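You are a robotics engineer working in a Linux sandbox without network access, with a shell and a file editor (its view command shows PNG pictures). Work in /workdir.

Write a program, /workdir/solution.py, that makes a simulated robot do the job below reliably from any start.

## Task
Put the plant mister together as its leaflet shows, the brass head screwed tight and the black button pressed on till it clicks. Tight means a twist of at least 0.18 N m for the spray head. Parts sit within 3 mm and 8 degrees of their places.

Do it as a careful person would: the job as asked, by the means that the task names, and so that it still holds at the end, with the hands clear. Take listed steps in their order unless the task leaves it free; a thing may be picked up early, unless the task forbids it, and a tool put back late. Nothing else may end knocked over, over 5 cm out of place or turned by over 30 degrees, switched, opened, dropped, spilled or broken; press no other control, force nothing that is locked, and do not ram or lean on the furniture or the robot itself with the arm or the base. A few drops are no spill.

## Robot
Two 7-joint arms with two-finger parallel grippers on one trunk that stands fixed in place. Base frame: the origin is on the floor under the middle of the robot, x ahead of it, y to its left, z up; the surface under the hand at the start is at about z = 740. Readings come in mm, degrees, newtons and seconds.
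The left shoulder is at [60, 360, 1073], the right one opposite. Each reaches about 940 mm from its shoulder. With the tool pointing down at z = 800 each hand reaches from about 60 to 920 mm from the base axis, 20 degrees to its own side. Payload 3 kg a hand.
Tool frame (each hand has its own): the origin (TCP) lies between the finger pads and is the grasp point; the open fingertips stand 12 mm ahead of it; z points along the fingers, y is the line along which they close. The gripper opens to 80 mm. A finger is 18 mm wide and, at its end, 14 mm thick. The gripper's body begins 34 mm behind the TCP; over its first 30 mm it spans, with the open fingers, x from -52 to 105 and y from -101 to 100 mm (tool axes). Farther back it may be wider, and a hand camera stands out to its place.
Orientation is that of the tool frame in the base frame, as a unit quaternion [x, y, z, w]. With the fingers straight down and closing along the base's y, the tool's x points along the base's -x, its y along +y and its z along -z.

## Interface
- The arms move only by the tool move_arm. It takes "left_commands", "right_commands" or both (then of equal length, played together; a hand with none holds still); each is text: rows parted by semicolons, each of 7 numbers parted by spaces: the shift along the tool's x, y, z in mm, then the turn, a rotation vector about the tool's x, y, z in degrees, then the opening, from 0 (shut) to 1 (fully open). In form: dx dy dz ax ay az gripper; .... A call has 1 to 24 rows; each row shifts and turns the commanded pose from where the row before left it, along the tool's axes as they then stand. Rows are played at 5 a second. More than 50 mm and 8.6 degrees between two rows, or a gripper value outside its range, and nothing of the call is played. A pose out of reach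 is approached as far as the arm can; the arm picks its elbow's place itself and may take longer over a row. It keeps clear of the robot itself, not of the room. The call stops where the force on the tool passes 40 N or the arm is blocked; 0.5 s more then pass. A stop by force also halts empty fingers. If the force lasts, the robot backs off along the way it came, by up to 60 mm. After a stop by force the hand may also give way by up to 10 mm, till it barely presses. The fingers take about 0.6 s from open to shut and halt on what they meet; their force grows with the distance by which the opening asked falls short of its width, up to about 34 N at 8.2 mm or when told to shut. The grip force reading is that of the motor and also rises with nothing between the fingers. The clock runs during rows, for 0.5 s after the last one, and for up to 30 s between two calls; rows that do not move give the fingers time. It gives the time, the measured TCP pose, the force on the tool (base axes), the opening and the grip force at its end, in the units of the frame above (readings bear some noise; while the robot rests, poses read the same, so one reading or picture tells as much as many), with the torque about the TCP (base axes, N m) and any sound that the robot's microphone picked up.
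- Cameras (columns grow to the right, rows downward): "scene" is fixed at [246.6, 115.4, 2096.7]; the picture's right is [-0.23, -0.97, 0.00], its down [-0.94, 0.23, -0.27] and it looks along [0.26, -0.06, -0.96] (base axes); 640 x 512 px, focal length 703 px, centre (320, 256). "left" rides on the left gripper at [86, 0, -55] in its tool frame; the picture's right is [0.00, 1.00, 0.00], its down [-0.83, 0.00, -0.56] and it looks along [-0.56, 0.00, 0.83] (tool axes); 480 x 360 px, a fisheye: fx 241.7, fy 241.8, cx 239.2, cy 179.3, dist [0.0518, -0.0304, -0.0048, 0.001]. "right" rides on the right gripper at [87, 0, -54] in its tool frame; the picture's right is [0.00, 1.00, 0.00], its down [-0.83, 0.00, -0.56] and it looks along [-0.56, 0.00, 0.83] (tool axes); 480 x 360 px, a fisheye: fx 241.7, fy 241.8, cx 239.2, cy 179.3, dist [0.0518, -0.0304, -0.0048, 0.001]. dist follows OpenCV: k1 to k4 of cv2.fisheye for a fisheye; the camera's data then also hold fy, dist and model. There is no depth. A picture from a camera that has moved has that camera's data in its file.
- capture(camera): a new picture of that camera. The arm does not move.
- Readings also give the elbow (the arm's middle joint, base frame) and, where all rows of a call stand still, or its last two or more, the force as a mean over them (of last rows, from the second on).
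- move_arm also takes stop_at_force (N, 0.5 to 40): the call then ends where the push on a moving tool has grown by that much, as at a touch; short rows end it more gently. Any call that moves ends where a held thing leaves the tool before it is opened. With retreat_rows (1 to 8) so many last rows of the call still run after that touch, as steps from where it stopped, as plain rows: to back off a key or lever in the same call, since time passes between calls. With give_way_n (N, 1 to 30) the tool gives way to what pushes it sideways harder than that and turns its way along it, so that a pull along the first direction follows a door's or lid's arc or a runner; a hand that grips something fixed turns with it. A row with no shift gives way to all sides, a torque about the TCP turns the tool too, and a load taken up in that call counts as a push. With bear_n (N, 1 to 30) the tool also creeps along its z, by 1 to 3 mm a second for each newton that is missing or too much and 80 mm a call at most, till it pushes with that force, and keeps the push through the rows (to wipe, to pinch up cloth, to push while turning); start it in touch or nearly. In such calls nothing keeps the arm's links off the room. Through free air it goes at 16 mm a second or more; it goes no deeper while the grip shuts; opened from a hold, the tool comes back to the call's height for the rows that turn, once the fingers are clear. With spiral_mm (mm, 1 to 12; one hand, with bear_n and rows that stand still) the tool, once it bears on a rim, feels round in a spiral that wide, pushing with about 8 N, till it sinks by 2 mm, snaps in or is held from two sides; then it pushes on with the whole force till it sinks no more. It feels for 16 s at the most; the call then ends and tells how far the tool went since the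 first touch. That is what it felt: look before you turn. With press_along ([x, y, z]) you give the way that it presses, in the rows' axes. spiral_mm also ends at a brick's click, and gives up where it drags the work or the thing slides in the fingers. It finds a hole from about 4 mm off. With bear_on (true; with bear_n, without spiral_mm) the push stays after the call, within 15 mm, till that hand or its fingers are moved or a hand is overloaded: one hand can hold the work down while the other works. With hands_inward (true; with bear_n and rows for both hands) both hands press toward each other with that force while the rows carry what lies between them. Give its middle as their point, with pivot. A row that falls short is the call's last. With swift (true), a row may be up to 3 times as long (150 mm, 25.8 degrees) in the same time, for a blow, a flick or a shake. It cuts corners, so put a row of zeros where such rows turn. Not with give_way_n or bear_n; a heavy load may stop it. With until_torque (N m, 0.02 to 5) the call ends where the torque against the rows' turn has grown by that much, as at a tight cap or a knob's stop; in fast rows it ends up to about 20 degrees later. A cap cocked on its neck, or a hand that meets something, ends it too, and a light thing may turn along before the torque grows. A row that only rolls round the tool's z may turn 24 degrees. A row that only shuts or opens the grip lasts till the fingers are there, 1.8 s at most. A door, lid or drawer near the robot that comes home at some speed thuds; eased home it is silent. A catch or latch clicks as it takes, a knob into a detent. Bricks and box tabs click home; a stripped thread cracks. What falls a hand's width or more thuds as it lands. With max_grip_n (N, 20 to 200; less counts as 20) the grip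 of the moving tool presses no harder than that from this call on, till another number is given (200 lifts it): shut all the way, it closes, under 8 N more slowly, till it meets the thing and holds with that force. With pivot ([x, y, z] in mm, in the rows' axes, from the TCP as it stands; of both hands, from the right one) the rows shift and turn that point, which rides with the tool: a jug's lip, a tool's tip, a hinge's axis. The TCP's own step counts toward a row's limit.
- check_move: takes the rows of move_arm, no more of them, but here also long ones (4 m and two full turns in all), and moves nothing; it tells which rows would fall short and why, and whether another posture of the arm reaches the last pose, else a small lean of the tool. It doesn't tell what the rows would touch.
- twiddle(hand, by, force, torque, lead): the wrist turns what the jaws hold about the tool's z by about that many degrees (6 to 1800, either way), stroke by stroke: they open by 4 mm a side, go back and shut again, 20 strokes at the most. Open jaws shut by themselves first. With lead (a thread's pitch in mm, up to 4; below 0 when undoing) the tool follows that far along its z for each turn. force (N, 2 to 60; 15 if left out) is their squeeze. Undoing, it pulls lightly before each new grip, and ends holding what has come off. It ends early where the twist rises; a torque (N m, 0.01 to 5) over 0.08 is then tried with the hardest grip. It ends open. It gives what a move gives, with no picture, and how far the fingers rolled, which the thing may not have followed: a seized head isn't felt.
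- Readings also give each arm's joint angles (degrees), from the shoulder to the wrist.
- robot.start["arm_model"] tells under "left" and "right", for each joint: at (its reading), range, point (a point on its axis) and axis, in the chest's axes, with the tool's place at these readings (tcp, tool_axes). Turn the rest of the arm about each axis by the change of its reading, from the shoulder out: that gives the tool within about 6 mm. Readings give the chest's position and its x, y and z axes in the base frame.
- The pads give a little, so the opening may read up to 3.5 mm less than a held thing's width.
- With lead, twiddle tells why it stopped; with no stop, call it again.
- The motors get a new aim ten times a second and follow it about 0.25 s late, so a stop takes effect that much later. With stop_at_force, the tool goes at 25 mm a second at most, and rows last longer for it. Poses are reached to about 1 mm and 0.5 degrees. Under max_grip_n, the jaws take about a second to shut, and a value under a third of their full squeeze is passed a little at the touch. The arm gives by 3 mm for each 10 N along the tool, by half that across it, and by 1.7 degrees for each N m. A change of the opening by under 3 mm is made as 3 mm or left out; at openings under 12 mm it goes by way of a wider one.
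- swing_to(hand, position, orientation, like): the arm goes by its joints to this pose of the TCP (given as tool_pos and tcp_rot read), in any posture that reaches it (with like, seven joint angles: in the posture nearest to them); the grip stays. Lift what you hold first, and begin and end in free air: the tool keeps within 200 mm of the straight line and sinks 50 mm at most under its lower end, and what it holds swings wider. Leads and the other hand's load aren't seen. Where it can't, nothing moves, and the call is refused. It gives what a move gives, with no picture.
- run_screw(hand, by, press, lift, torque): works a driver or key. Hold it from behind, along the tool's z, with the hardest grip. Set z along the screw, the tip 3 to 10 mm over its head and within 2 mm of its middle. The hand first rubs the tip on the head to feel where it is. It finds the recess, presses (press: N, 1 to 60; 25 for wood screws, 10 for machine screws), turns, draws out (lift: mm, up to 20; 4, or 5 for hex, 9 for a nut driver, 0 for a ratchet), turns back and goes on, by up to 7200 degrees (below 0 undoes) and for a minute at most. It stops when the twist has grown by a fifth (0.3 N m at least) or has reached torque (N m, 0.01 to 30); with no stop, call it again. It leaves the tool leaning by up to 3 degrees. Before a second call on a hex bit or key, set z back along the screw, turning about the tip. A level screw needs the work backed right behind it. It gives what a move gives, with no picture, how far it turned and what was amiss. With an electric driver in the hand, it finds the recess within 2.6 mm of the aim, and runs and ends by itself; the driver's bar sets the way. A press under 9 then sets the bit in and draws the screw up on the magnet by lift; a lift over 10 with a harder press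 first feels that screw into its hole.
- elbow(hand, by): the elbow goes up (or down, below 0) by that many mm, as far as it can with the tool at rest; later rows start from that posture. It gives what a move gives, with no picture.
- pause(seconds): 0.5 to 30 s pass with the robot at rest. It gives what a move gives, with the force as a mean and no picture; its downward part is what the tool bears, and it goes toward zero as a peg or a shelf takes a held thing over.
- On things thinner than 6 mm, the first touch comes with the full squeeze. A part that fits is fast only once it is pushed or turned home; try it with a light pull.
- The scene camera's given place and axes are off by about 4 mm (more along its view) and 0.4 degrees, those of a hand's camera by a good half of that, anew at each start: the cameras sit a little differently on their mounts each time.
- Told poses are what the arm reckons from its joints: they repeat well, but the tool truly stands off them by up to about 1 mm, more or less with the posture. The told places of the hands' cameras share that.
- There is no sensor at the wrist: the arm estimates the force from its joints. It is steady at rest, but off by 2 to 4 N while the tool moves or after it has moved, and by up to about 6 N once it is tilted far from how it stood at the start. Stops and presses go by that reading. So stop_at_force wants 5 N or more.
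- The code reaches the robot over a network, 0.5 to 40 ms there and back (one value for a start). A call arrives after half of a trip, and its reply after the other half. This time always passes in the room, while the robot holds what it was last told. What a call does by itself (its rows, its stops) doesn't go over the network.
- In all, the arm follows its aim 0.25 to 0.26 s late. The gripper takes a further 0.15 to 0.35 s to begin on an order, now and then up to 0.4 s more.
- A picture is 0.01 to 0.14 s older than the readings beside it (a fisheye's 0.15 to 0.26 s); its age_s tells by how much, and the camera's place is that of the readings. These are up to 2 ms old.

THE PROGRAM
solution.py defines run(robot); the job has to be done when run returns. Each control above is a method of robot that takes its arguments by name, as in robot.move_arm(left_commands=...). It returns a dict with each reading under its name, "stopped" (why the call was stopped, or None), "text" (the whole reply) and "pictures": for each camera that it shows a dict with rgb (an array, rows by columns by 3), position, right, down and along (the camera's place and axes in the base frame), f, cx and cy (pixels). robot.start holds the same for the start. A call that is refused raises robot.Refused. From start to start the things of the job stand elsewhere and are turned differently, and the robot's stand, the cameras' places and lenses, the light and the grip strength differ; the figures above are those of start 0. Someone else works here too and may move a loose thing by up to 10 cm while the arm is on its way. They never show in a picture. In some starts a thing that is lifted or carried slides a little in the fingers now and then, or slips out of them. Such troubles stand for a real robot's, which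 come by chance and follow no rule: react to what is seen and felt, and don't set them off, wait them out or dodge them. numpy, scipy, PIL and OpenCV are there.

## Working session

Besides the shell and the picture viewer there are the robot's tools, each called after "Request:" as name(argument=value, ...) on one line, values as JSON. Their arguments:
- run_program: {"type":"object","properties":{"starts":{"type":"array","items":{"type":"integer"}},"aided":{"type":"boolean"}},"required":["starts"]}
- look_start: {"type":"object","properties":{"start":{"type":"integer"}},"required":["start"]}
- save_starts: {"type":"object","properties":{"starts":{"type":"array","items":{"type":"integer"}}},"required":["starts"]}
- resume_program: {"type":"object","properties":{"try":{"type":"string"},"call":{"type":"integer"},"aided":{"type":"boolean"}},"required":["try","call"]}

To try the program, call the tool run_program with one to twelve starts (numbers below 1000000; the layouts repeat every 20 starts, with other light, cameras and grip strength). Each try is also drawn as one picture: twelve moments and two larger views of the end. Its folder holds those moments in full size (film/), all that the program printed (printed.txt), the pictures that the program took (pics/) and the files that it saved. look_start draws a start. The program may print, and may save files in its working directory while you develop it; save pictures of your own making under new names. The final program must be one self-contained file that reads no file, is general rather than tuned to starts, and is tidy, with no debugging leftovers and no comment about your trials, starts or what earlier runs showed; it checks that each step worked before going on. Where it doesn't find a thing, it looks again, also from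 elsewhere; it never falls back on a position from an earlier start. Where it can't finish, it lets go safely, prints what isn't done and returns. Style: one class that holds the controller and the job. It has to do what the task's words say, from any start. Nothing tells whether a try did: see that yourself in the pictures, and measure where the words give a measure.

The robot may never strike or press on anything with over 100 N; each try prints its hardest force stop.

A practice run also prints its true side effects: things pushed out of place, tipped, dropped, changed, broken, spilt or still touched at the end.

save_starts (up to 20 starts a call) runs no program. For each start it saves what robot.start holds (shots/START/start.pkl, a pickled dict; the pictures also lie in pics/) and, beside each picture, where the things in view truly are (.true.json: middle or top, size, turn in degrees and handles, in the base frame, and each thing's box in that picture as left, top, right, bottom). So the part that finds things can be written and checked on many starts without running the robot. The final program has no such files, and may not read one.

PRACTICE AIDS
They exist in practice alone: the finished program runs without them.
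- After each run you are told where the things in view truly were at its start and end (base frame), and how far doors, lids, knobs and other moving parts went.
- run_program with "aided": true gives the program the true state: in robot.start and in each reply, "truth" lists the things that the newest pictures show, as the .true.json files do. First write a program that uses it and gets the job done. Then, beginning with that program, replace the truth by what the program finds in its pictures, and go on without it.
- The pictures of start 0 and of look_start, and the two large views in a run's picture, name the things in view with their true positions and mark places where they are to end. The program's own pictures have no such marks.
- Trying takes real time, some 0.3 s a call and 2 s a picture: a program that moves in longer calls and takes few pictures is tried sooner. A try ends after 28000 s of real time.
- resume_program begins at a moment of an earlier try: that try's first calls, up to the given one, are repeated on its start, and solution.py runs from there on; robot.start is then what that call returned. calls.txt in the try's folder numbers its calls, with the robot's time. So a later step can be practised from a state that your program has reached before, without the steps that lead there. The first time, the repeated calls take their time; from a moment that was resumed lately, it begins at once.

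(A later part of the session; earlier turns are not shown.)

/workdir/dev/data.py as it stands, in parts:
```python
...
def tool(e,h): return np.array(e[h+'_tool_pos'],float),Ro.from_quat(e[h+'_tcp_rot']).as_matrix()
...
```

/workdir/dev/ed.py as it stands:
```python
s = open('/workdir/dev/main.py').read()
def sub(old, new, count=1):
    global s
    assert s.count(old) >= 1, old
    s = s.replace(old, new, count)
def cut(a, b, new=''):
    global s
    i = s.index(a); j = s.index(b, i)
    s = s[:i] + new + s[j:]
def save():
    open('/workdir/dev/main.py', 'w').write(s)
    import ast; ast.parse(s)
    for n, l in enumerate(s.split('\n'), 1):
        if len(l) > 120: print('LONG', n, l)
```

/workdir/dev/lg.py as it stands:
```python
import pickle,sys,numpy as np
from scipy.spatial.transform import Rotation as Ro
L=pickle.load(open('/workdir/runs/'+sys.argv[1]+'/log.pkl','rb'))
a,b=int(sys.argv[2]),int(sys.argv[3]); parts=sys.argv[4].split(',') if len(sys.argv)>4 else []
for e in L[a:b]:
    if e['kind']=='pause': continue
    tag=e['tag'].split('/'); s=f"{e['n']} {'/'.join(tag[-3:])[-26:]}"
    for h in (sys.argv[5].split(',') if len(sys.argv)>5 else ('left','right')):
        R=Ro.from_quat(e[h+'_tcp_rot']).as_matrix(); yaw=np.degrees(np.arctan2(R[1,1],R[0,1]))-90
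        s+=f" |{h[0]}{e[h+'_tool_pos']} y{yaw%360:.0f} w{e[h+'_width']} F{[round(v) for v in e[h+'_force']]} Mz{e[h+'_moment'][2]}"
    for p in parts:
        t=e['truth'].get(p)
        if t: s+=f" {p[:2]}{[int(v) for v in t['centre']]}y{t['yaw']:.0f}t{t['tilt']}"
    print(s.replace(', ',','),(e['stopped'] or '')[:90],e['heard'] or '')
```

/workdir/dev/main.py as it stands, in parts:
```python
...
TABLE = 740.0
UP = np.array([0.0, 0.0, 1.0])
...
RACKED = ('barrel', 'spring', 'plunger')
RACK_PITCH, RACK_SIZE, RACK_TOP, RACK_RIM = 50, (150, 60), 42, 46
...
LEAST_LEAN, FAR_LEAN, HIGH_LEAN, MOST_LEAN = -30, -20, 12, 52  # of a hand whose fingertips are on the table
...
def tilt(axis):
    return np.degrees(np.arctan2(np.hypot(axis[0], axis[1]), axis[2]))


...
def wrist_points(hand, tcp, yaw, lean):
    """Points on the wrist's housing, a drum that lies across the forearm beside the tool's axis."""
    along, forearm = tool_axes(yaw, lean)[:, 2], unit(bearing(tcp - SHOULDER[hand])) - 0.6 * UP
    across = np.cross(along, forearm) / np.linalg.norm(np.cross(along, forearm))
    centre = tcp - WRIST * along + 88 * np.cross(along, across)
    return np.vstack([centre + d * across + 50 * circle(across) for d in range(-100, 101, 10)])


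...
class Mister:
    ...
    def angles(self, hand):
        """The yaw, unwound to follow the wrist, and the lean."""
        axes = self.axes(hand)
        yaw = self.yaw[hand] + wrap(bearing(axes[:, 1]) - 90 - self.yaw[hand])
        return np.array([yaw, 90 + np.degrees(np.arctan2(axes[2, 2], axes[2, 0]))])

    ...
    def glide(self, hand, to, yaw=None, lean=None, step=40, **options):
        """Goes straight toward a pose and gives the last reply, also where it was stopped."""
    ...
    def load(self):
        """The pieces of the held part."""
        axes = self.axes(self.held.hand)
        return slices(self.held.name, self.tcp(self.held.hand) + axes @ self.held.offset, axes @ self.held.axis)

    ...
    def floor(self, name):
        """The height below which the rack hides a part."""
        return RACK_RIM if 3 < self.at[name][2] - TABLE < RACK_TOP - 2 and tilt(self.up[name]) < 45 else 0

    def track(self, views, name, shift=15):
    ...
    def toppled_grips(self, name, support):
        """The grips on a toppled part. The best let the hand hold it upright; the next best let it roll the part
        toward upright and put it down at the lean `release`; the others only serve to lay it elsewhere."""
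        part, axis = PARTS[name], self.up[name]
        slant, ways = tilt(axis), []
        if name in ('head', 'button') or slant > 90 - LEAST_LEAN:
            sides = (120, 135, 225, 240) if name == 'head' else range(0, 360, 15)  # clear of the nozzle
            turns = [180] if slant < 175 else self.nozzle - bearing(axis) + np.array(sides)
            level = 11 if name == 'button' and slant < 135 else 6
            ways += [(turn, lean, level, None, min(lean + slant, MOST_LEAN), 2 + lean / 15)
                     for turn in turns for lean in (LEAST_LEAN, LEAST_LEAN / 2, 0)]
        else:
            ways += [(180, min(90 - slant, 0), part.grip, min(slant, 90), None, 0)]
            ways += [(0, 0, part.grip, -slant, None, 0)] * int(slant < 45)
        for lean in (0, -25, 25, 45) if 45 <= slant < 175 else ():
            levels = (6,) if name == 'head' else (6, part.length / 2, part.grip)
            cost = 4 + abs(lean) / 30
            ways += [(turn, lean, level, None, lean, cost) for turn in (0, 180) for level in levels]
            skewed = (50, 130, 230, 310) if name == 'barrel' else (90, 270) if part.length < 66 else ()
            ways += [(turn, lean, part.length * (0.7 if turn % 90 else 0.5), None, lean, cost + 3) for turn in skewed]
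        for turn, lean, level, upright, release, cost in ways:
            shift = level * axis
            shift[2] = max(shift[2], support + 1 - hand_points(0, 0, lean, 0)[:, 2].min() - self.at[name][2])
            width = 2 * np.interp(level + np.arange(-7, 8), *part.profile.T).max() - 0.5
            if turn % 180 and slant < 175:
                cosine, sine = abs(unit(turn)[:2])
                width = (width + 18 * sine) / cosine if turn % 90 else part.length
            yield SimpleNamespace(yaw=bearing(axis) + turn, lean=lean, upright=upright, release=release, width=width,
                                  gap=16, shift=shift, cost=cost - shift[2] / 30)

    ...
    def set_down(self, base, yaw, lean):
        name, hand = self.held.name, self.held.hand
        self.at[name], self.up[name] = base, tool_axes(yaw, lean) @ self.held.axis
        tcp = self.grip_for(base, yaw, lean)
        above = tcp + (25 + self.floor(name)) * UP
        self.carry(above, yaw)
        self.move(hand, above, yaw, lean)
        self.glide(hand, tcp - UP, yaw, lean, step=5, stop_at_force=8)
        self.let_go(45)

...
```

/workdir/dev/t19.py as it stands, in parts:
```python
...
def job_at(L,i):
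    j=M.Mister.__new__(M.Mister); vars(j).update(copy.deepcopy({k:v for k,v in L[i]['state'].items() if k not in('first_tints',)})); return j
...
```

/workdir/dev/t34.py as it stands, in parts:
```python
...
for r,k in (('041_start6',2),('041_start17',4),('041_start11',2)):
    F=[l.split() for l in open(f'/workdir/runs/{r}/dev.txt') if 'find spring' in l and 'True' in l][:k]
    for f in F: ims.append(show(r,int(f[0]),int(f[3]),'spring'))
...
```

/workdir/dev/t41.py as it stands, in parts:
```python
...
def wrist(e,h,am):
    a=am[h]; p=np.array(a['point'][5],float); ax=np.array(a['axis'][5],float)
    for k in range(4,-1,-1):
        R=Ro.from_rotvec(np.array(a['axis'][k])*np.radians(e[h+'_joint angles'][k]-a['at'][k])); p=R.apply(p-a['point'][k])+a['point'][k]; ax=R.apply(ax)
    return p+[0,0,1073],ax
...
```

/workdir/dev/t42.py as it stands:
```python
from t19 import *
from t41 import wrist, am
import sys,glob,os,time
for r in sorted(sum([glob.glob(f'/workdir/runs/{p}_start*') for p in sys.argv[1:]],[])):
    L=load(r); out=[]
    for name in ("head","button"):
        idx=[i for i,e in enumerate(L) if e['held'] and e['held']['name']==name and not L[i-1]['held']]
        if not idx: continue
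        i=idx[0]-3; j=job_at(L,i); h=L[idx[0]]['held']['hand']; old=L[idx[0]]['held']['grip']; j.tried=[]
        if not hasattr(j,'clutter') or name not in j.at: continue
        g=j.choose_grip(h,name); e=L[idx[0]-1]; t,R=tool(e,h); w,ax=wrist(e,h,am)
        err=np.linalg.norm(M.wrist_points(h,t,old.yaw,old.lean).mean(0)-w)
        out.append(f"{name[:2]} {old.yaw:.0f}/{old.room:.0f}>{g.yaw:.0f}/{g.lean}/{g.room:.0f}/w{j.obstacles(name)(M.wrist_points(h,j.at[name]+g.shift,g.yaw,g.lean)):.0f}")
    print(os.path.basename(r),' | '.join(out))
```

Request:
run_program(starts=[7,5,2,10,11,12,13,14,15,16], aided=true)

```text
start 7: the program ran to its end; ended at 788 s after 471 calls; force stops 0; side effects: none; picture: runs/055_start7/film.png
truly, at the start (base frame, mm): mister bottle middle [598.0, -101.0, 797.0], turned 15.0 degrees; pump barrel middle [519.0, 89.0, 807.0], turned -67.0 degrees; pump spring middle [536.0, 43.0, 788.0], turned -67.0 degrees; pump plunger middle [555.0, -3.0, 793.0], turned -67.0 degrees; spray head middle [640.0, -324.0, 756.0], turned 3.0 degrees; thumb button middle [711.0, -131.0, 748.0], turned -47.0 degrees; corner post middle [487.0, -460.0, 819.0], turned 0.0 degrees; corner post middle [487.0, -510.0, 819.0], turned -90.0 degrees; clear pane middle [637.0, -469.0, 803.0], turned 0.0 degrees; clear pane middle [637.0, -513.0, 803.0], turned 0.0 degrees; corner post middle [487.0, -560.0, 819.0], turned -90.0 degrees; clear pane middle [637.0, -557.0, 803.0], turned 0.0 degrees; post holder middle [487.0, -535.0, 753.0], turned -90.0 degrees; corner post middle [487.0, -610.0, 819.0], turned -180.0 degrees; pane holder middle [637.0, -535.0, 753.0], turned -90.0 degrees; clear pane middle [637.0, -601.0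, 803.0], turned 0.0 degrees
truly, at the end (base frame, mm): mister bottle middle [538.0, -162.0, 797.0], turned 13.0 degrees; pump plunger middle [539.0, -162.0, 881.0], turned -76.0 degrees; spray head middle [549.0, -159.0, 868.0], turned -165.0 degrees; thumb button middle [539.0, -162.0, 911.0], turned -47.0 degrees; corner post middle [487.0, -460.0, 819.0], turned 0.0 degrees; corner post middle [487.0, -510.0, 819.0], turned -90.0 degrees; corner post middle [487.0, -560.0, 819.0], turned -90.0 degrees; corner post middle [487.0, -610.0, 819.0], turned -180.0 degrees; post holder middle [487.0, -535.0, 753.0], turned -90.0 degrees; clear pane middle [637.0, -469.0, 803.0], turned 0.0 degrees; clear pane middle [637.0, -513.0, 803.0], turned 0.0 degrees; clear pane middle [637.0, -557.0, 803.0], turned 0.0 degrees; clear pane middle [637.0, -601.0, 803.0], turned 0.0 degrees; pane holder middle [637.0, -535.0, 753.0], turned -90.0 degrees
Trying again: head dropped.
Trying again: the head does not come to rest where the hand can take it.
Trying again: the fingers shut to 0 mm on the head.
The mister is put together.

start 5: the program ran to its end; ended at 443 s after 273 calls; force stops 0; side effects: none; picture: runs/055_start5/film.png
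truly, at the start (base frame, mm): mister bottle middle [473.0, 183.0, 797.0], turned -9.0 degrees; pump barrel middle [639.0, 121.0, 807.0], turned -86.0 degrees; pump spring middle [641.0, 72.0, 788.0], turned -86.0 degrees; pump plunger middle [645.0, 22.0, 793.0], turned -86.0 degrees; spray head middle [484.0, 13.0, 756.0], turned 171.0 degrees; thumb button middle [558.0, -37.0, 748.0], turned 146.0 degrees; pump parts holder middle [641.0, 72.0, 761.0], turned -86.0 degrees; corner post middle [487.0, -360.0, 819.0], turned 0.0 degrees; clear pane middle [637.0, -369.0, 803.0], turned 0.0 degrees; corner post middle [487.0, -410.0, 819.0], turned -90.0 degrees; clear pane middle [637.0, -413.0, 803.0], turned 0.0 degrees; mister leaflet middle [892.0, 45.0, 873.0], turned -79.0 degrees; corner post middle [487.0, -460.0, 819.0], turned -90.0 degrees; clear pane middle [637.0, -457.0, 803.0], turned 0.0 degrees
truly, at the end (base frame, mm): mister bottle middle [500.0, 180.0, 797.0], turned -9.0 degrees; pump plunger middle [501.0, 180.0, 881.0], turned -83.0 degrees; spray head middle [490.0, 185.0, 868.0], turned -27.0 degrees; thumb button middle [501.0, 180.0, 911.0], turned -14.0 degrees; corner post middle [487.0, -460.0, 819.0], turned -90.0 degrees; corner post middle [487.0, -510.0, 819.0], turned -180.0 degrees; corner post middle [487.0, -410.0, 819.0], turned -90.0 degrees; corner post middle [487.0, -360.0, 819.0], turned 0.0 degrees; post holder middle [487.0, -435.0, 753.0], turned -90.0 degrees; clear pane middle [637.0, -501.0, 803.0], turned 0.0 degrees; clear pane middle [637.0, -457.0, 803.0], turned 0.0 degrees; clear pane middle [637.0, -413.0, 803.0], turned 0.0 degrees; clear pane middle [637.0, -369.0, 803.0], turned 0.0 degrees; pane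 holder middle [637.0, -435.0, 753.0], turned -90.0 degrees
Trying again: head dropped.
Trying again: the left hand was stopped: stopped in row 7 (left hand): the held thing left the tool; the commanded pose is now the measured one.
The mister is put together.

start 2: the program ran to its end; ended at 396 s after 258 calls; force stops 0; side effects: none; picture: runs/055_start2/film.png
truly, at the start (base frame, mm): mister bottle middle [626.0, -205.0, 797.0], turned -109.0 degrees; pump barrel middle [649.0, -22.0, 807.0], turned -86.0 degrees; pump spring middle [651.0, -71.0, 788.0], turned -86.0 degrees; pump plunger middle [654.0, -121.0, 793.0], turned -86.0 degrees; spray head middle [550.0, -299.0, 756.0], turned 178.0 degrees; thumb button middle [561.0, -68.0, 748.0], turned 161.0 degrees; corner post middle [487.0, -510.0, 819.0], turned 0.0 degrees; corner post middle [487.0, -560.0, 819.0], turned -90.0 degrees; pump parts holder middle [651.0, -71.0, 761.0], turned -86.0 degrees; corner post middle [487.0, -610.0, 819.0], turned -90.0 degrees; clear pane middle [637.0, -519.0, 803.0], turned 0.0 degrees; post holder middle [487.0, -585.0, 753.0], turned -90.0 degrees; corner post middle [487.0, -660.0, 819.0], turned -180.0 degrees; clear pane middle [637.0, -563.0, 803.0], turned 0.0 degrees; clear pane middle [637.0, -607.0, 803.0], turned 0.0 degrees; pane holder middle [637.0, -585.0, 753.0], turned -90.0 degrees
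truly, at the end (base frame, mm): mister bottle middle [499.0, -178.0, 797.0], turned -105.0 degrees; pump barrel middle [499.0, -179.0, 811.0], turned -89.0 degrees; pump plunger middle [499.0, -178.0, 881.0], turned -85.0 degrees; spray head middle [510.0, -176.0, 868.0], turned -169.0 degrees; thumb button middle [499.0, -178.0, 911.0], turned 158.0 degrees; corner post middle [487.0, -510.0, 819.0], turned 0.0 degrees; corner post middle [487.0, -560.0, 819.0], turned -90.0 degrees; corner post middle [487.0, -610.0, 819.0], turned -90.0 degrees; corner post middle [487.0, -660.0, 819.0], turned -180.0 degrees; post holder middle [487.0, -585.0, 753.0], turned -90.0 degrees; clear pane middle [637.0, -519.0, 803.0], turned 0.0 degrees; clear pane middle [637.0, -563.0, 803.0], turned 0.0 degrees; clear pane middle [637.0, -607.0, 803.0], turned 0.0 degrees; clear pane middle [637.0, -651.0, 803.0], turned 0.0 degrees; pane holder middle [637.0, -585.0, 753.0], turned -90.0 degrees
Trying again: head dropped.
The mister is put together.

start 10: the program ran to its end; ended at 956 s after 497 calls; force stops 0; side effects: none; picture: runs/055_start10/film.png
truly, at the start (base frame, mm): mister bottle middle [670.0, 92.0, 797.0], turned 178.0 degrees; pump barrel middle [593.0, 268.0, 807.0], turned -64.0 degrees; pump spring middle [614.0, 223.0, 788.0], turned -64.0 degrees; pump plunger middle [636.0, 178.0, 793.0], turned -64.0 degrees; spray head middle [733.0, -164.0, 756.0], turned 79.0 degrees; thumb button middle [756.0, -10.0, 748.0], turned -79.0 degrees; corner post middle [587.0, -310.0, 819.0], turned 0.0 degrees; corner post middle [587.0, -360.0, 819.0], turned -90.0 degrees; corner post middle [587.0, -410.0, 819.0], turned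 -90.0 degrees; clear pane middle [737.0, -319.0, 803.0], turned 0.0 degrees; post holder middle [587.0, -385.0, 753.0], turned -90.0 degrees; corner post middle [587.0, -460.0, 819.0], turned 180.0 degrees; clear pane middle [737.0, -363.0, 803.0], turned 0.0 degrees; clear pane middle [737.0, -407.0, 803.0], turned 0.0 degrees; pump parts holder middle [614.0, 223.0, 761.0], turned -64.0 degrees; pane holder middle [737.0, -385.0, 753.0], turned -90.0 degrees
truly, at the end (base frame, mm): mister bottle middle [619.0, 20.0, 797.0], turned 174.0 degrees; pump barrel middle [619.0, 20.0, 811.0], turned -66.0 degrees; pump plunger middle [619.0, 20.0, 881.0], turned -53.0 degrees; spray head middle [630.0, 16.0, 868.0], turned 160.0 degrees; thumb button middle [619.0, 20.0, 911.0], turned 7.0 degrees; corner post middle [587.0, -460.0, 819.0], turned 180.0 degrees; corner post middle [587.0, -410.0, 819.0], turned -90.0 degrees; corner post middle [587.0, -360.0, 819.0], turned -90.0 degrees; corner post middle [587.0, -310.0, 819.0], turned 0.0 degrees; post holder middle [587.0, -385.0, 753.0], turned -90.0 degrees; clear pane middle [737.0, -451.0, 803.0], turned 0.0 degrees; clear pane middle [737.0, -407.0, 803.0], turned 0.0 degrees; clear pane middle [737.0, -363.0, 803.0], turned 0.0 degrees
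Trying again: head dropped.
Trying again: the head does not go on.
Trying again: the right hand was stopped: stopped in row 6 (right hand): the arm was blocked (forearm on something outside); the commanded pose is now the measured one.
Trying again: the right hand was stopped: stopped in row 6 (right hand): the arm was blocked (forearm on something outside); the commanded pose is now the measured one.
Trying again: the right hand was stopped: stopped in row 6 (right hand): the arm was blocked (forearm on something outside); the commanded pose is now the measured one.
Trying again: the right hand was stopped: stopped in row 6 (right hand): the arm was blocked (forearm on something outside); the commanded pose is now the measured one.
Trying again: the right hand was stopped: stopped in row 6 (right hand): the arm was blocked (forearm on something outside); the commanded pose is now the measured one.
Trying again: the right hand was stopped: stopped in row 6 (right hand): the arm was blocked (forearm on something outside); the commanded pose is now the measured one.
The mister is put together.

start 11: the program ran to its end; ended at 346 s after 211 calls; force stops 0; side effects: none; picture: runs/055_start11/film.png
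truly, at the start (base frame, mm): mister bottle middle [547.0, -19.0, 797.0], turned 141.0 degrees; pump barrel middle [578.0, 205.0, 807.0], turned -69.0 degrees; pump spring middle [594.0, 158.0, 788.0], turned -69.0 degrees; pump plunger middle [612.0, 111.0, 793.0], turned -69.0 degrees; spray head middle [633.0, -123.0, 756.0], turned -65.0 degrees; thumb button middle [683.0, -38.0, 748.0], turned 54.0 degrees; corner post middle [487.0, -410.0, 819.0], turned 0.0 degrees; pump parts holder middle [594.0, 158.0, 761.0], turned -69.0 degrees; clear pane middle [637.0, -419.0, 803.0], turned 0.0 degrees; corner post middle [487.0, -460.0, 819.0], turned -90.0 degrees; clear pane middle [637.0, -463.0, 803.0], turned 0.0 degrees; corner post middle [487.0, -510.0, 819.0], turned -90.0 degrees; clear pane middle [637.0, -507.0, 803.0], turned 0.0 degrees; post holder middle [487.0, -485.0, 753.0], turned -90.0 degrees; pane holder middle [637.0, -485.0, 753.0], turned -90.0 degrees; corner post middle [487.0, -560.0, 819.0], turned 180.0 degrees
truly, at the end (base frame, mm): mister bottle middle [547.0, -19.0, 797.0], turned 141.0 degrees; pump barrel middle [547.0, -19.0, 811.0], turned -79.0 degrees; pump plunger middle [548.0, -19.0, 881.0], turned -75.0 degrees; spray head middle [558.0, -16.0, 868.0], turned -165.0 degrees; thumb button middle [548.0, -19.0, 911.0], turned 52.0 degrees; corner post middle [487.0, -460.0, 819.0], turned -90.0 degrees; corner post middle [487.0, -510.0, 819.0], turned -90.0 degrees; corner post middle [487.0, -410.0, 819.0], turned 0.0 degrees; corner post middle [487.0, -560.0, 819.0], turned 180.0 degrees; post holder middle [487.0, -485.0, 753.0], turned -90.0 degrees; clear pane middle [637.0, -463.0, 803.0], turned 0.0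 degrees; clear pane middle [637.0, -507.0, 803.0], turned 0.0 degrees; clear pane middle [637.0, -419.0, 803.0], turned 0.0 degrees; clear pane middle [637.0, -551.0, 803.0], turned 0.0 degrees; pane holder middle [637.0, -485.0, 753.0], turned -90.0 degrees
Trying again: head dropped.
The mister is put together.

start 12: the program ran to its end; ended at 387 s after 243 calls; force stops 0; side effects: none; picture: runs/055_start12/film.png
truly, at the start (base frame, mm): mister bottle middle [563.0, 17.0, 797.0], turned 175.0 degrees; pump barrel middle [757.0, 162.0, 807.0], turned -90.0 degrees; pump spring middle [756.0, 113.0, 788.0], turned -90.0 degrees; pump plunger middle [755.0, 63.0, 793.0], turned -90.0 degrees; spray head middle [607.0, -97.0, 756.0], turned 12.0 degrees; thumb button middle [617.0, -174.0, 748.0], turned 175.0 degrees; corner post middle [537.0, -410.0, 819.0], turned 0.0 degrees; corner post middle [537.0, -460.0, 819.0], turned -90.0 degrees; clear pane middle [687.0, -419.0, 803.0], turned 0.0 degrees; corner post middle [537.0, -510.0, 819.0], turned -90.0 degrees; clear pane middle [687.0, -463.0, 803.0], turned 0.0 degrees; pump parts holder middle [756.0, 113.0, 761.0], turned -90.0 degrees; clear pane middle [687.0, -507.0, 803.0], turned 0.0 degrees; post holder middle [537.0, -485.0, 753.0], turned -90.0 degrees; corner post middle [537.0, -560.0, 819.0], turned 180.0 degrees
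truly, at the end (base frame, mm): mister bottle middle [563.0, 17.0, 797.0], turned 175.0 degrees; pump barrel middle [563.0, 17.0, 811.0], turned -100.0 degrees; pump plunger middle [564.0, 18.0, 881.0], turned -96.0 degrees; spray head middle [557.0, 8.0, 868.0], turned 59.0 degrees; thumb button middle [564.0, 18.0, 911.0], turned -177.0 degrees; corner post middle [537.0, -460.0, 819.0], turned -90.0 degrees; corner post middle [537.0, -510.0, 819.0], turned -90.0 degrees; corner post middle [537.0, -410.0, 819.0], turned 0.0 degrees; corner post middle [537.0, -560.0, 819.0], turned 180.0 degrees; post holder middle [537.0, -485.0, 753.0], turned -90.0 degrees; clear pane middle [687.0, -463.0, 803.0], turned 0.0 degrees; clear pane middle [687.0, -507.0, 803.0], turned 0.0 degrees; clear pane middle [687.0, -419.0, 803.0], turned 0.0 degrees; clear pane middle [687.0, -551.0, 803.0], turned 0.0 degrees; pane holder middle [687.0, -485.0, 753.0], turned -90.0 degrees
Trying again: head dropped.
The mister is put together.

start 13: the program ran to its end; ended at 561 s after 340 calls; force stops 1, the hardest at 40 N; side effects: none; picture: runs/055_start13/film.png
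truly, at the start (base frame, mm): mister bottle middle [611.0, -92.0, 797.0], turned 124.0 degrees; pump barrel middle [780.0, 151.0, 807.0], turned -109.0 degrees; pump spring middle [763.0, 105.0, 788.0], turned -109.0 degrees; pump plunger middle [747.0, 57.0, 793.0], turned -109.0 degrees; spray head middle [786.0, -256.0, 756.0], turned 15.0 degrees; thumb button middle [774.0, -132.0, 748.0], turned 98.0 degrees; pump parts holder middle [763.0, 105.0, 761.0], turned -109.0 degrees; corner post middle [587.0, -460.0, 819.0], turned 0.0 degrees; mister leaflet middle [971.0, -5.0, 873.0], turned -85.0 degrees; corner post middle [587.0, -510.0, 819.0], turned -90.0 degrees; clear pane middle [737.0, -469.0, 803.0], turned 0.0 degrees; corner post middle [587.0, -560.0, 819.0], turned -90.0 degrees; clear pane middle [737.0, -513.0, 803.0], turned 0.0 degrees
truly, at the end (base frame, mm): mister bottle middle [611.0, -92.0, 797.0], turned 124.0 degrees; pump barrel middle [611.0, -92.0, 811.0], turned -118.0 degrees; pump plunger middle [611.0, -92.0, 881.0], turned 162.0 degrees; spray head middle [621.0, -87.0, 868.0], turned -153.0 degrees; thumb button middle [611.0, -92.0, 911.0], turned 102.0 degrees; corner post middle [587.0, -460.0, 819.0], turned 0.0 degrees; corner post middle [587.0, -510.0, 819.0], turned -90.0 degrees; corner post middle [587.0, -560.0, 819.0], turned -90.0 degrees; corner post middle [587.0, -610.0, 819.0], turned 180.0 degrees; post holder middle [587.0, -535.0, 753.0], turned -90.0 degrees; clear pane middle [737.0, -469.0, 803.0], turned 0.0 degrees; clear pane middle [737.0, -513.0, 803.0], turned 0.0 degrees; clear pane middle [737.0, -557.0, 803.0], turned 0.0 degrees
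Trying again: the left hand was stopped: stopped in row 6 (left hand): the held thing left the tool; the commanded pose is now the measured one.
Trying again: head dropped.
The mister is put together.

start 14: the program ran to its end; ended at 720 s after 329 calls; force stops 0; side effects: none; picture: runs/055_start14/film.png
truly, at the start (base frame, mm): mister bottle middle [537.0, -45.0, 797.0], turned 9.0 degrees; pump barrel middle [724.0, 162.0, 807.0], turned -78.0 degrees; pump spring middle [732.0, 114.0, 788.0], turned -78.0 degrees; pump plunger middle [742.0, 65.0, 793.0], turned -78.0 degrees; spray head middle [595.0, -218.0, 756.0], turned 157.0 degrees; thumb button middle [630.0, -56.0, 748.0], turned 60.0 degrees; corner post middle [587.0, -410.0, 819.0], turned 0.0 degrees; corner post middle [587.0, -460.0, 819.0], turned -90.0 degrees; corner post middle [587.0, -510.0, 819.0], turned -90.0 degrees; pump parts holder middle [732.0, 114.0, 761.0], turned -78.0 degrees; corner post middle [587.0, -560.0, 819.0], turned -180.0 degrees; post holder middle [587.0, -485.0, 753.0], turned -90.0 degrees; clear pane middle [737.0, -419.0, 803.0], turned 0.0 degrees; clear pane middle [737.0, -463.0, 803.0], turned 0.0 degrees; clear pane middle [737.0, -507.0, 803.0], turned 0.0 degrees
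truly, at the end (base frame, mm): mister bottle middle [537.0, -45.0, 797.0], turned 9.0 degrees; pump barrel middle [537.0, -44.0, 811.0], turned -80.0 degrees; pump plunger middle [537.0, -45.0, 881.0], turned -90.0 degrees; spray head middle [59.0, -186.0, 68.0], turned -48.0 degrees; thumb button middle [630.0, -56.0, 748.0], turned 60.0 degrees; corner post middle [587.0, -460.0, 819.0], turned -90.0 degrees; corner post middle [587.0, -510.0, 819.0], turned -90.0 degrees; corner post middle [587.0, -410.0, 819.0], turned 0.0 degrees; corner post middle [587.0, -560.0, 819.0], turned -180.0 degrees; post holder middle [587.0, -485.0, 753.0], turned -90.0 degrees; clear pane middle [737.0, -463.0, 803.0], turned 0.0 degrees; clear pane middle [737.0, -507.0, 803.0], turned 0.0 degrees; clear pane middle [737.0, -419.0, 803.0], turned 0.0 degrees; clear pane middle [737.0, -551.0, 803.0], turned 0.0 degrees
Trying again: head dropped.
Trying again: the right hand was stopped: stopped in row 1 (right hand): the held thing left the tool; the commanded pose is now the measured one.
Trying again: the head is nowhere to be seen.
Trying again: the head is nowhere to be seen.
Stopped: the head is nowhere to be seen. Not done: the head put on, the head screwed tight, the button clicked on.

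start 15: the program ran to its end; ended at 718 s after 397 calls; force stops 0; side effects: none; picture: runs/055_start15/film.png
truly, at the start (base frame, mm): mister bottle middle [689.0, -19.0, 797.0], turned -167.0 degrees; pump barrel middle [524.0, 114.0, 807.0], turned -61.0 degrees; pump spring middle [546.0, 70.0, 788.0], turned -61.0 degrees; pump plunger middle [570.0, 26.0, 793.0], turned -61.0 degrees; spray head middle [638.0, -122.0, 756.0], turned 43.0 degrees; thumb button middle [689.0, -265.0, 748.0], turned 136.0 degrees; corner post middle [487.0, -510.0, 819.0], turned 0.0 degrees; clear pane middle [637.0, -519.0, 803.0], turned 0.0 degrees; corner post middle [487.0, -560.0, 819.0], turned -90.0 degrees; clear pane middle [637.0, -563.0, 803.0], turned 0.0 degrees; pump parts holder middle [546.0, 70.0, 761.0], turned -61.0 degrees; corner post middle [487.0, -610.0, 819.0], turned -90.0 degrees; clear pane middle [637.0, -607.0, 803.0], turned 0.0 degrees; post holder middle [487.0, -585.0, 753.0], turned -90.0 degrees; pane holder middle [637.0, -585.0, 753.0], turned -90.0 degrees; corner post middle [487.0, -660.0, 819.0], turned 180.0 degrees
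truly, at the end (base frame, mm): mister bottle middle [691.0, -19.0, 797.0], turned -167.0 degrees; pump barrel middle [691.0, -19.0, 811.0], turned -69.0 degrees; pump plunger middle [691.0, -19.0, 881.0], turned -64.0 degrees; spray head middle [701.0, -16.0, 868.0], turned -164.0 degrees; thumb button middle [691.0, -19.0, 911.0], turned 133.0 degrees; corner post middle [487.0, -510.0, 819.0], turned 0.0 degrees; corner post middle [487.0, -560.0, 819.0], turned -90.0 degrees; corner post middle [487.0, -610.0, 819.0], turned -90.0 degrees; corner post middle [487.0, -660.0, 819.0], turned 180.0 degrees; post holder middle [487.0, -585.0, 753.0], turned -90.0 degrees; clear pane middle [637.0, -519.0, 803.0], turned 0.0 degrees; clear pane middle [637.0, -563.0, 803.0], turned 0.0 degrees; clear pane middle [637.0, -607.0, 803.0], turned 0.0 degrees; clear pane middle [637.0, -651.0, 803.0], turned 0.0 degrees; pane holder middle [637.0, -585.0, 753.0], turned -90.0 degrees
Trying again: head dropped.
Trying again: the right hand was stopped: stopped in row 6 (right hand): the force on the tool changed by as much as was asked; the commanded pose now lies on the row's line, as far along as the tool got.
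Trying again: the right hand was stopped: stopped in row 7 (right hand): the force on the tool changed by as much as was asked; the commanded pose now lies on the row's line, as far along as the tool got.
Trying again: the right hand was stopped: stopped in row 6 (right hand): the force on the tool changed by as much as was asked; the commanded pose now lies on the row's line, as far along as the tool got.
Trying again: the right hand was stopped: stopped in row 10 (right hand): the held thing left the tool; the commanded pose is now the measured one.
The mister is put together.

start 16: the program ran to its end; ended at 544 s after 276 calls; force stops 0; side effects: mister head on the floor; picture: runs/055_start16/film.png
truly, at the start (base frame, mm): mister bottle middle [641.0, -79.0, 797.0], turned 94.0 degrees; pump barrel middle [608.0, 119.0, 807.0], turned -71.0 degrees; pump spring middle [622.0, 72.0, 788.0], turned -71.0 degrees; pump plunger middle [638.0, 25.0, 793.0], turned -71.0 degrees; spray head middle [562.0, -169.0, 756.0], turned -2.0 degrees; thumb button middle [668.0, -194.0, 748.0], turned -159.0 degrees; corner post middle [537.0, -460.0, 819.0], turned 0.0 degrees; corner post middle [537.0, -510.0, 819.0], turned -90.0 degrees; pump parts holder middle [622.0, 72.0, 761.0], turned -71.0 degrees; clear pane middle [687.0, -469.0, 803.0], turned 0.0 degrees; corner post middle [537.0, -560.0, 819.0], turned -90.0 degrees; post holder middle [537.0, -535.0, 753.0], turned -90.0 degrees; clear pane middle [687.0, -513.0, 803.0], turned 0.0 degrees; mister leaflet middle [855.0, 4.0, 873.0], turned -88.0 degrees; corner post middle [537.0, -610.0, 819.0], turned -180.0 degrees
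truly, at the end (base frame, mm): mister bottle middle [499.0, -40.0, 797.0], turned 98.0 degrees; pump barrel middle [499.0, -39.0, 811.0], turned -81.0 degrees; pump plunger middle [499.0, -40.0, 881.0], turned -79.0 degrees; thumb button middle [668.0, -194.0, 748.0], turned -159.0 degrees; corner post middle [537.0, -460.0, 819.0], turned 0.0 degrees; corner post middle [537.0, -510.0, 819.0], turned -90.0 degrees; corner post middle [537.0, -560.0, 819.0], turned -90.0 degrees; corner post middle [537.0, -610.0, 819.0], turned -180.0 degrees; post holder middle [537.0, -535.0, 753.0], turned -90.0 degrees; clear pane middle [687.0, -469.0, 803.0], turned 0.0 degrees; clear pane middle [687.0, -513.0, 803.0], turned 0.0 degrees; clear pane middle [687.0, -557.0, 803.0], turned 0.0 degrees; clear pane middle [687.0, -601.0, 803.0], turned 0.0 degrees; pane holder middle [687.0, -535.0, 753.0], turned -90.0 degrees
Trying again: head dropped.
Trying again: the head is nowhere to be seen.
Trying again: the head is nowhere to be seen.
Stopped: the head is nowhere to be seen. Not done: the head put on, the head screwed tight, the button clicked on.
```

```bash
cd /workdir; for s in 7 10 13 14 15; do echo == $s; grep -E "find|grip|pick|aim|lowered" runs/055_start$s/dev.txt | grep -E "head" | sed -e 's/inhand err.*//' | cut -c1-120 | grep -v "find head 4"; done; cd dev; cat > t44.py <<'E'
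from t19 import *
from t41 import wrist, am
import sys
for r in sys.argv[1:]:
    L=load(f'/workdir/runs/{r}'); T={}
    for i,e in enumerate(L):
        T.update(e['truth'])
        if (e['stopped'] and 'changed by' not in e['stopped']) or 'short by' in (e['text'] or '') or 'leant' in (e['text'] or ''):
            txt=' '.join([e['stopped'] or '']+[l for l in e['text'].split('\n') if 'short by' in l or 'leant' in l]); h='right' if 'right' in txt else 'left'
            t,R=tool(e,h); j=job_at(L,i); j.readings=e
            w,ax=wrist(e,h,am); d=np.array([*T['bottle']['centre'][:2],912.])-w; s=d@ax
            print(r[4:],i,'/'.join(e['tag'].split('/')[-5:-2]),t.round(),j.angles(h).round(),'wrist',w.round(),'s',round(s),'rad',round(np.linalg.norm(d-s*ax)),txt[-150:].replace('the commanded pose is now the measured one','')[:110])
E
python3 t44.py 055_start{7,10,13,14,15}
```

```text
== 7
115 pick right head w 36.2 
151 find head 3 True tilt 107 b -54 true 107 err [-7.3 -6.9  3.1] at [ 737. -289.  754.]
151 grip right head yaw 126 lean 0 upright None release 52 w 37 room 9
157 pick right head w 37.1 
182 find head 3 True tilt 107 b -31 true 107 err [-4.1 -8.9  3.1] at [725. -23. 754.]
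182 grip right head yaw 149 lean 0 upright None release 52 w 37 room 17
188 pick right head w 37.2 
212 find head 3 True tilt 107 b -43 true 107 err [-6.  -8.1  3.1] at [731. -26. 754.]
212 grip right head yaw 137 lean 0 upright None release 52 w 37 room 21
218 pick right head w 37.1 
242 find head 3 True tilt 107 b -41 true 107 err [-5.8 -7.9  3.1] at [729. -28. 754.]
242 grip right head yaw 139 lean 0 upright None release 52 w 37 room 22
248 pick right head w 37.1 
272 find head 3 True tilt 107 b -42 true 107 err [-6.4 -8.4  3.1] at [731. -25. 754.]
272 grip right head yaw 138 lean 0 upright None release 52 w 37 room 22
277 pick right head w 37.1 
320 find head 3 True tilt 180 b 0 true 180 err [-7.5 -6.4  0.1] at [740. -53. 756.]
320 grip right head yaw -76 lean -30 upright None release 52 w 37 room 2
364 find head 3 True tilt 180 b 0 true 180 err [-8.1 -6.1  0.1] at [732.  31. 756.]
364 grip left head yaw -82 lean -15.0 upright None release 52 w 37 room 7
370 pick left head w 36.5 
394 find head 3 True tilt 107 b 100 true 107 err [-10.3  -0.1   3.1] at [728. 208. 754.]
394 grip left head yaw -80 lean -30 upright None release 52 w 37 room 30
400 pick left head w 37.0 
424 find head 3 True tilt 0 b 0 true 0 err [0.  0.7 0.1] at [706. 191. 756.]
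424 grip left head yaw 1 lean 0 upright 0 release None w 36 room 30
429 pick left head w 36.8 
433 aim head err [0.7 0.4] 
435 lowered head calls 2 stops 0
== 10
120 pick right head w 36.8 
157 find head 3 True tilt 0 b 0 true 14 err [ 3.7 -0.3 -5.9] at [826. -20. 762.]
157 grip right head yaw 8 lean -20 upright -20 release None w 36 room 7
162 pick right head w 37.2 
166 aim head err [2.2 0.6] 
239 find head 3 True tilt 0 b 0 true 0 err [ 0.1 -0.1  0.1] at [826. -25. 756.]
239 grip right head yaw -4 lean -20 upright -20 release None w 36 room 9
274 find head 3 True tilt 0 b 0 true 0 err [ 0.4 -0.1  0.1] at [826. -25. 756.]
274 grip right head yaw -4 lean -20 upright -20 release None w 36 room 9
310 find head 3 True tilt 0 b 0 true 0 err [ 0.4 -0.   0.1] at [826. -25. 756.]
310 grip right head yaw -4 lean -20 upright -20 release None w 36 room 9
344 find head 3 True tilt 0 b 0 true 0 err [0.4 0.1 0.1] at [826. -25. 756.]
344 grip right head yaw -4 lean -20 upright -20 release None w 36 room 9
379 find head 3 True tilt 0 b 0 true 0 err [ 0.4 -0.   0.1] at [826. -25. 756.]
379 grip right head yaw -4 lean -20 upright -20 release None w 36 room 9
414 find head 3 True tilt 0 b 0 true 0 err [ 0.4 -0.   0.1] at [826. -25. 756.]
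414 grip right head yaw -4 lean -20 upright -20 release None w 36 room 9
451 find head 3 True tilt 0 b 0 true 0 err [ 0.4 -0.1  0.1] at [826. -25. 756.]
451 grip right head yaw -4 lean -20 upright -20 release None w 36 room 9
456 pick right head w 36.7 
460 aim head err [ 1.2 -0.3] 
463 lowered head calls 3 stops 0
== 13
193 pick right head w 37.0 
232 find head 3 True tilt 180 b 0 true 180 err [-11.   -0.9   0.1] at [ 776. -205.  756.]
232 grip right head yaw 118 lean -30 upright None release 52 w 37 room 30
237 pick right head w 36.5 
261 find head 3 True tilt 107 b -50 true 107 err [-7.5 -8.9  3.1] at [ 571. -227.  754.]
261 grip right head yaw 130 lean -30 upright None release 52 w 37 room 30
267 pick right head w 37.2 
291 find head 3 True tilt 0 b 0 true 0 err [ 0.7 -0.5  0.1] at [ 539. -233.  756.]
291 grip right head yaw 11 lean 0 upright 0 release None w 36 room 30
297 pick right head w 37.1 
301 aim head err [ 0.8 -1.1] 
304 lowered head calls 3 stops 0
== 14
99 pick right head w 36.2 
137 find head 3 True tilt 180 b 0 true 180 err [ 9.9 -2.3  0.1] at [ 649. -236.  756.]
137 grip right head yaw -68 lean -30 upright None release 52 w 37 room 30
144 pick right head w 36.5 
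169 find head 3 True tilt 107 b -73 true 107 err [-10.1  -4.4   3.1] at [ 553. -241.  754.]
169 grip right head yaw 107 lean -30 upright None release 52 w 37 room 29
175 pick right head w 37.4 
213 find head 8 False tilt 25 b -61 true 107 err [463.1 -57.8 695.4] at [  59. -186.   68.]
229 find head 12 False tilt 25 b -61 true 107 err [463.1 -57.8 695.4] at [  59. -186.   68.]
261 find head 8 False tilt 25 b -61 true 107 err [463.1 -57.8 695.4] at [  59. -186.   68.]
276 find head 12 False tilt 25 b -61 true 107 err [463.1 -57.8 695.4] at [  59. -186.   68.]
310 find head 8 False tilt 25 b -61 true 107 err [463.1 -57.8 695.4] at [  59. -186.   68.]
325 find head 12 False tilt 25 b -61 true 107 err [463.1 -57.8 695.4] at [  59. -186.   68.]
== 15
97 pick right head w 36.9 
133 find head 3 True tilt 107 b 99 true 107 err [10.2  3.1  3.1] at [599. -26. 754.]
133 grip right head yaw 9 lean 0 upright None release 0 w 32 room -37
169 find head 3 True tilt 107 b 99 true 107 err [10.5  3.1  3.1] at [599. -26. 754.]
169 grip right head yaw 9 lean -25 upright None release -25 w 32 room -40
208 find head 3 True tilt 107 b 98 true 107 err [10.5  3.1  3.1] at [599. -26. 754.]
208 grip right head yaw 188 lean 45 upright None release 45 w 32 room -40
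247 find head 3 True tilt 107 b 99 true 107 err [10.3  3.3  3.1] at [599. -26. 754.]
247 grip right head yaw 9 lean 0 upright None release 0 w 32 room -37
253 pick right head w 31.5 
289 find head 3 True tilt 180 b 0 true 180 err [-2.9 10.9  0.1] at [ 665. -114.  756.]
289 grip right head yaw 42 lean -30 upright None release 52 w 37 room 30
295 pick right head w 36.5 
319 find head 3 True tilt 107 b -44 true 107 err [-6.7 -7.7  3.1] at [ 628. -145.  754.]
319 grip right head yaw 136 lean -30 upright None release 52 w 37 room 10
325 pick right head w 36.9 
349 find head 3 True tilt 0 b 0 true 0 err [-0.2  0.7  0.1] at [ 595. -149.  756.]
349 grip right head yaw 14 lean 0 upright 0 release None w 36 room 30
355 pick right head w 36.1 
359 aim head err [ 1.5 -0.8] 
362 lowered head calls 3 stops 0
start7 281 fit_on/take/lay_out [702. -16. 766.] [133.  52.] wrist [529.  39. 898.] s -94 rad 178 hand): the arm was blocked (forearm on something outside);  the right forearm leant on something, up to 45 N
start7 282 take/lay_out/set_down [702. -16. 766.] [133.  52.] wrist [529.  38. 898.] s -95 rad 177  the right forearm leant on something, up to 8 N
start7 283 lay_out/set_down/let_go [683.   3. 786.] [133.  52.] wrist [511.  60. 920.] s -93 rad 204  the right forearm leant on something, up to 5 N
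start10 160 take/pick/pick [830. -20. 783.] [  8. -20.] wrist [689. -73. 950.] s 117 rad 29  the right forearm leant on something, up to 7 N
start10 242 take/pick/pick [832. -21. 803.] [ -4. -21.] wrist [688. -65. 970.] s 116 rad 39 hand): the arm was blocked (forearm on something outside);  the right forearm leant on something, up to 45 N
start10 243  [832. -22. 802.] [ -4. -21.] wrist [688. -65. 970.] s 117 rad 39  the right forearm leant on something, up to 6 N
start10 244 clear_hands/park/travel [ 832.  -22. 1009.] [ -4. -21.] wrist [ 686.  -59. 1175.] s 149 rad 240  the right forearm leant on something, up to 6 N
start10 277 take/pick/pick [832. -22. 804.] [ -4. -21.] wrist [687. -65. 971.] s 116 rad 40 hand): the arm was blocked (forearm on something outside);  the right forearm leant on something, up to 46 N
start10 278  [832. -22. 804.] [ -4. -21.] wrist [688. -65. 971.] s 117 rad 40  the right forearm leant on something, up to 7 N
start10 279 clear_hands/park/travel [ 832.  -22. 1008.] [ -4. -21.] wrist [ 686.  -59. 1175.] s 147 rad 241  the right forearm leant on something, up to 6 N
start10 313 take/pick/pick [834. -20. 804.] [ -4. -21.] wrist [688. -63. 970.] s 114 rad 42 hand): the arm was blocked (forearm on something outside);  the right forearm leant on something, up to 46 N
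start10 314  [834. -21. 804.] [ -5. -21.] wrist [688. -62. 970.] s 114 rad 42  the right forearm leant on something, up to 7 N
start10 315 clear_hands/park/travel [ 833.  -22. 1008.] [ -4. -21.] wrist [ 686.  -58. 1175.] s 145 rad 241  the right forearm leant on something, up to 6 N
start10 347 take/pick/pick [834. -20. 806.] [ -4. -22.] wrist [686. -61. 970.] s 111 rad 44 hand): the arm was blocked (forearm on something outside);  the right forearm leant on something, up to 46 N
start10 348  [834. -20. 806.] [ -4. -22.] wrist [687. -60. 971.] s 111 rad 45  the right forearm leant on something, up to 10 N
start10 349 clear_hands/park/travel [ 834.  -21. 1007.] [ -4. -21.] wrist [ 685.  -55. 1172.] s 143 rad 239  the right forearm leant on something, up to 7 N
start10 382 take/pick/pick [832. -21. 803.] [ -5. -21.] wrist [685. -61. 969.] s 110 rad 46 hand): the arm was blocked (forearm on something outside);  the right forearm leant on something, up to 41 N
start10 383  [832. -21. 803.] [ -5. -21.] wrist [686. -60. 968.] s 110 rad 45  the right forearm leant on something, up to 7 N
start10 384 clear_hands/park/travel [ 832.  -22. 1008.] [ -4. -21.] wrist [ 684.  -54. 1175.] s 139 rad 245  the right forearm leant on something, up to 6 N
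start10 417 take/pick/pick [832. -20. 806.] [ -4. -21.] wrist [684. -57. 972.] s 106 rad 51 hand): the arm was blocked (forearm on something outside);  the right forearm leant on something, up to 47 N
start10 418  [832. -20. 807.] [ -4. -21.] wrist [684. -57. 972.] s 106 rad 51  the right forearm leant on something, up to 8 N
start10 419 clear_hands/park/travel [ 832.  -21. 1008.] [ -4. -21.] wrist [ 683.  -53. 1173.] s 134 rad 244  the right forearm leant on something, up to 7 N
start10 454 take/pick/pick [826. -25. 783.] [ -4. -20.] wrist [689. -73. 955.] s 124 rad 15  the right forearm leant on something, up to 12 N
start13 78 aim/carry/carry [746.  57. 961.] [-12.  -0.] wrist [ 663.   93. 1167.] s -191 rad 256 stopped in row 6 (left hand): the held thing left the tool; 
start13 271 fit_on/take/lay_out [ 539. -241.  755.] [144.  52.] wrist [ 440. -190.  950.] s -180 rad 89 row 15 (right hand): the force on the tool passed its limit at 40 N (the readings are from after the stop); 
start14 178 take/lay_out/set_down [ 520. -241.  825.] [119. -26.] wrist [ 481. -309. 1036.] s 213 rad 207 stopped in row 1 (right hand): the held thing left the tool; 
start15 255 set_down/carry/carry [ 602. -104.  826.] [81. -0.] wrist [ 549. -175. 1033.] s -19 rad 242 stopped in row 10 (right hand): the held thing left the tool; 
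```

```bash
cd /workdir/dev; python3 lg.py 055_start13 266 274 head right; python3 -c "
import pickle
am=pickle.load(open('/workdir/shots/0/start.pkl','rb'))['arm_model']
for h in am: print(h, am[h]['axis'][5], am[h]['point'][5])
from PIL import Image
Image.open('/workdir/runs/054_start4/film.png').crop((0,0,1280,400)).save('/tmp/a.png')"
```

```text
266 pick/move/glide |r[556.7,-228.6,760.5] y130 w52.9 F[0,1,0] Mz0.37 he[571,-227,754]y-135t107  
267 pick/pick/jaws |r[556.7,-228.5,760.6] y130 w37.2 F[0,1,0] Mz0.37 he[570,-227,754]y-135t107  
268 carry/move/glide |r[556.8,-228.8,824.6] y129 w37.2 F[-1,1,-2] Mz0.3 he[570,-228,818]y-135t107  
269 carry/move/glide |r[540.1,-239.6,826.2] y144 w37.2 F[-1,2,0] Mz0.24 he[553,-235,820]y-120t107  
270 set_down/move/glide |r[540.9,-239.3,825.2] y144 w37.2 F[1,-1,-3] Mz-0.32 he[553,-234,833]y-143t25  
271 lay_out/set_down/glide |r[538.7,-240.8,754.6] y144 w37.2 F[1,0,-1] Mz-0.4 he[551,-236,762]y-143t25 stopped in row 15 (right hand): the force on the tool passed its limit at 40 N (the readin 
272 set_down/let_go/jaws |r[538.7,-240.8,754.6] y144 w79.9 F[1,0,0] Mz-0.36 he[549,-229,756]y-156t0  
273 let_go/move/glide |r[516.0,-224.6,775.8] y144 w79.9 F[1,-2,-2] Mz-0.36 he[549,-229,756]y-156t0  
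left [0.2257, 0.9742, -0.0001] [391.6, 265.4, 178.2]
right [-0.2197, 0.9756, 0.0003] [399.8, -264.7, 160.6]
```

View /tmp/a.png

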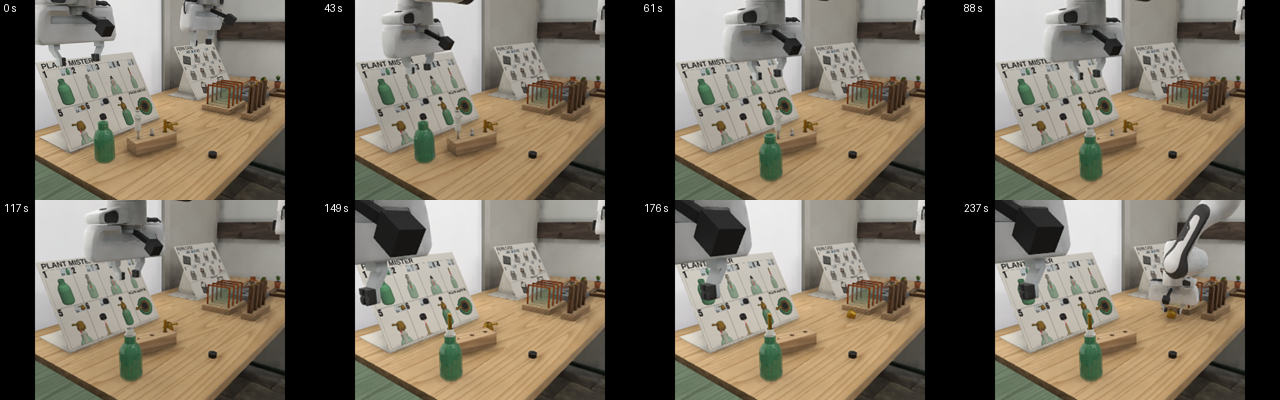

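```bash
cd /workdir/dev; python3 t42.py 048 047 046 045 044 > /tmp/old.txt; python3 - <<'E'
from ed import *
sub('''for d in range(-100, 101, 10)])''','''for d in range(-130, 81, 10)])''')
sub('''            level = 11 if name == 'button' and slant < 135 else 6
            ways += [(turn, lean, level, None, min(lean + slant, MOST_LEAN), 2 + lean / 15)
                     for turn in turns for lean in (LEAST_LEAN, LEAST_LEAN / 2, 0)]
''','''            level = 11 if name == 'button' and slant < 135 else 6
            for turn, lean in product(turns, (LEAST_LEAN, LEAST_LEAN / 2, 0)):
                if not 50 < lean + slant - MOST_LEAN < 70:  # from there it would fall back
                    ways += [(turn, lean, level, None, min(lean + slant, MOST_LEAN), 2 + lean / 15)]
''')
sub('''        return RACK_RIM if 3 < self.at[name][2] - TABLE < RACK_TOP - 2 and tilt(self.up[name]) < 45 else 0
''','''        sunk = name in RACKED and 3 < self.at[name][2] - TABLE < RACK_TOP - 2 and tilt(self.up[name]) < 45
        return RACK_RIM if sunk else 0
''')
sub('''self.glide(hand, tcp - UP, yaw, lean, step=5, stop_at_force=8)''','''self.glide(hand, tcp - UP, yaw, lean, step=3, stop_at_force=8)''')
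save()
E
python3 t42.py 048 047 046 045 044 > /tmp/new.txt; wc -l /tmp/new.txt; diff /tmp/old.txt /tmp/new.txt | grep '^[<>]' | sort -k2,2 -s
```

```text
11 /tmp/new.txt
< 044_start18 he -36/19>-36/0/18/w12 | bu -54/22>-54/0/24/w11
> 044_start18 he -36/19>-36/0/18/w30 | bu -54/22>-54/0/24/w16
< 045_start1 he 13/30>13/0/30/w30 | bu 4/30>4/0/30/w25
> 045_start1 he 13/30>13/0/30/w30 | bu 4/30>4/0/30/w30
< 046_start10 he 41/30>41/0/30/w26 | bu -9/22>127/12/25/w30
> 046_start10 he 41/30>41/0/30/w30 | bu -9/22>127/12/25/w30Traceback (most recent call last):
  File "/workdir/dev/t42.py", line 5, in <module>
    L=load(r); out=[]
  File "/workdir/dev/data.py", line 7, in load
    def load(r): return pickle.load(open(r+'/log.pkl','rb'))
                                    ~~~~^^^^^^^^^^^^^^^^^^^
FileNotFoundError: [Errno 2] No such file or directory: '/workdir/runs/047_start13/log.pkl'
Traceback (most recent call last):
  File "/workdir/dev/t42.py", line 5, in <module>
    L=load(r); out=[]
  File "/workdir/dev/data.py", line 7, in load
    def load(r): return pickle.load(open(r+'/log.pkl','rb'))
                                    ~~~~^^^^^^^^^^^^^^^^^^^
FileNotFoundError: [Errno 2] No such file or directory: '/workdir/runs/047_start13/log.pkl'
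```

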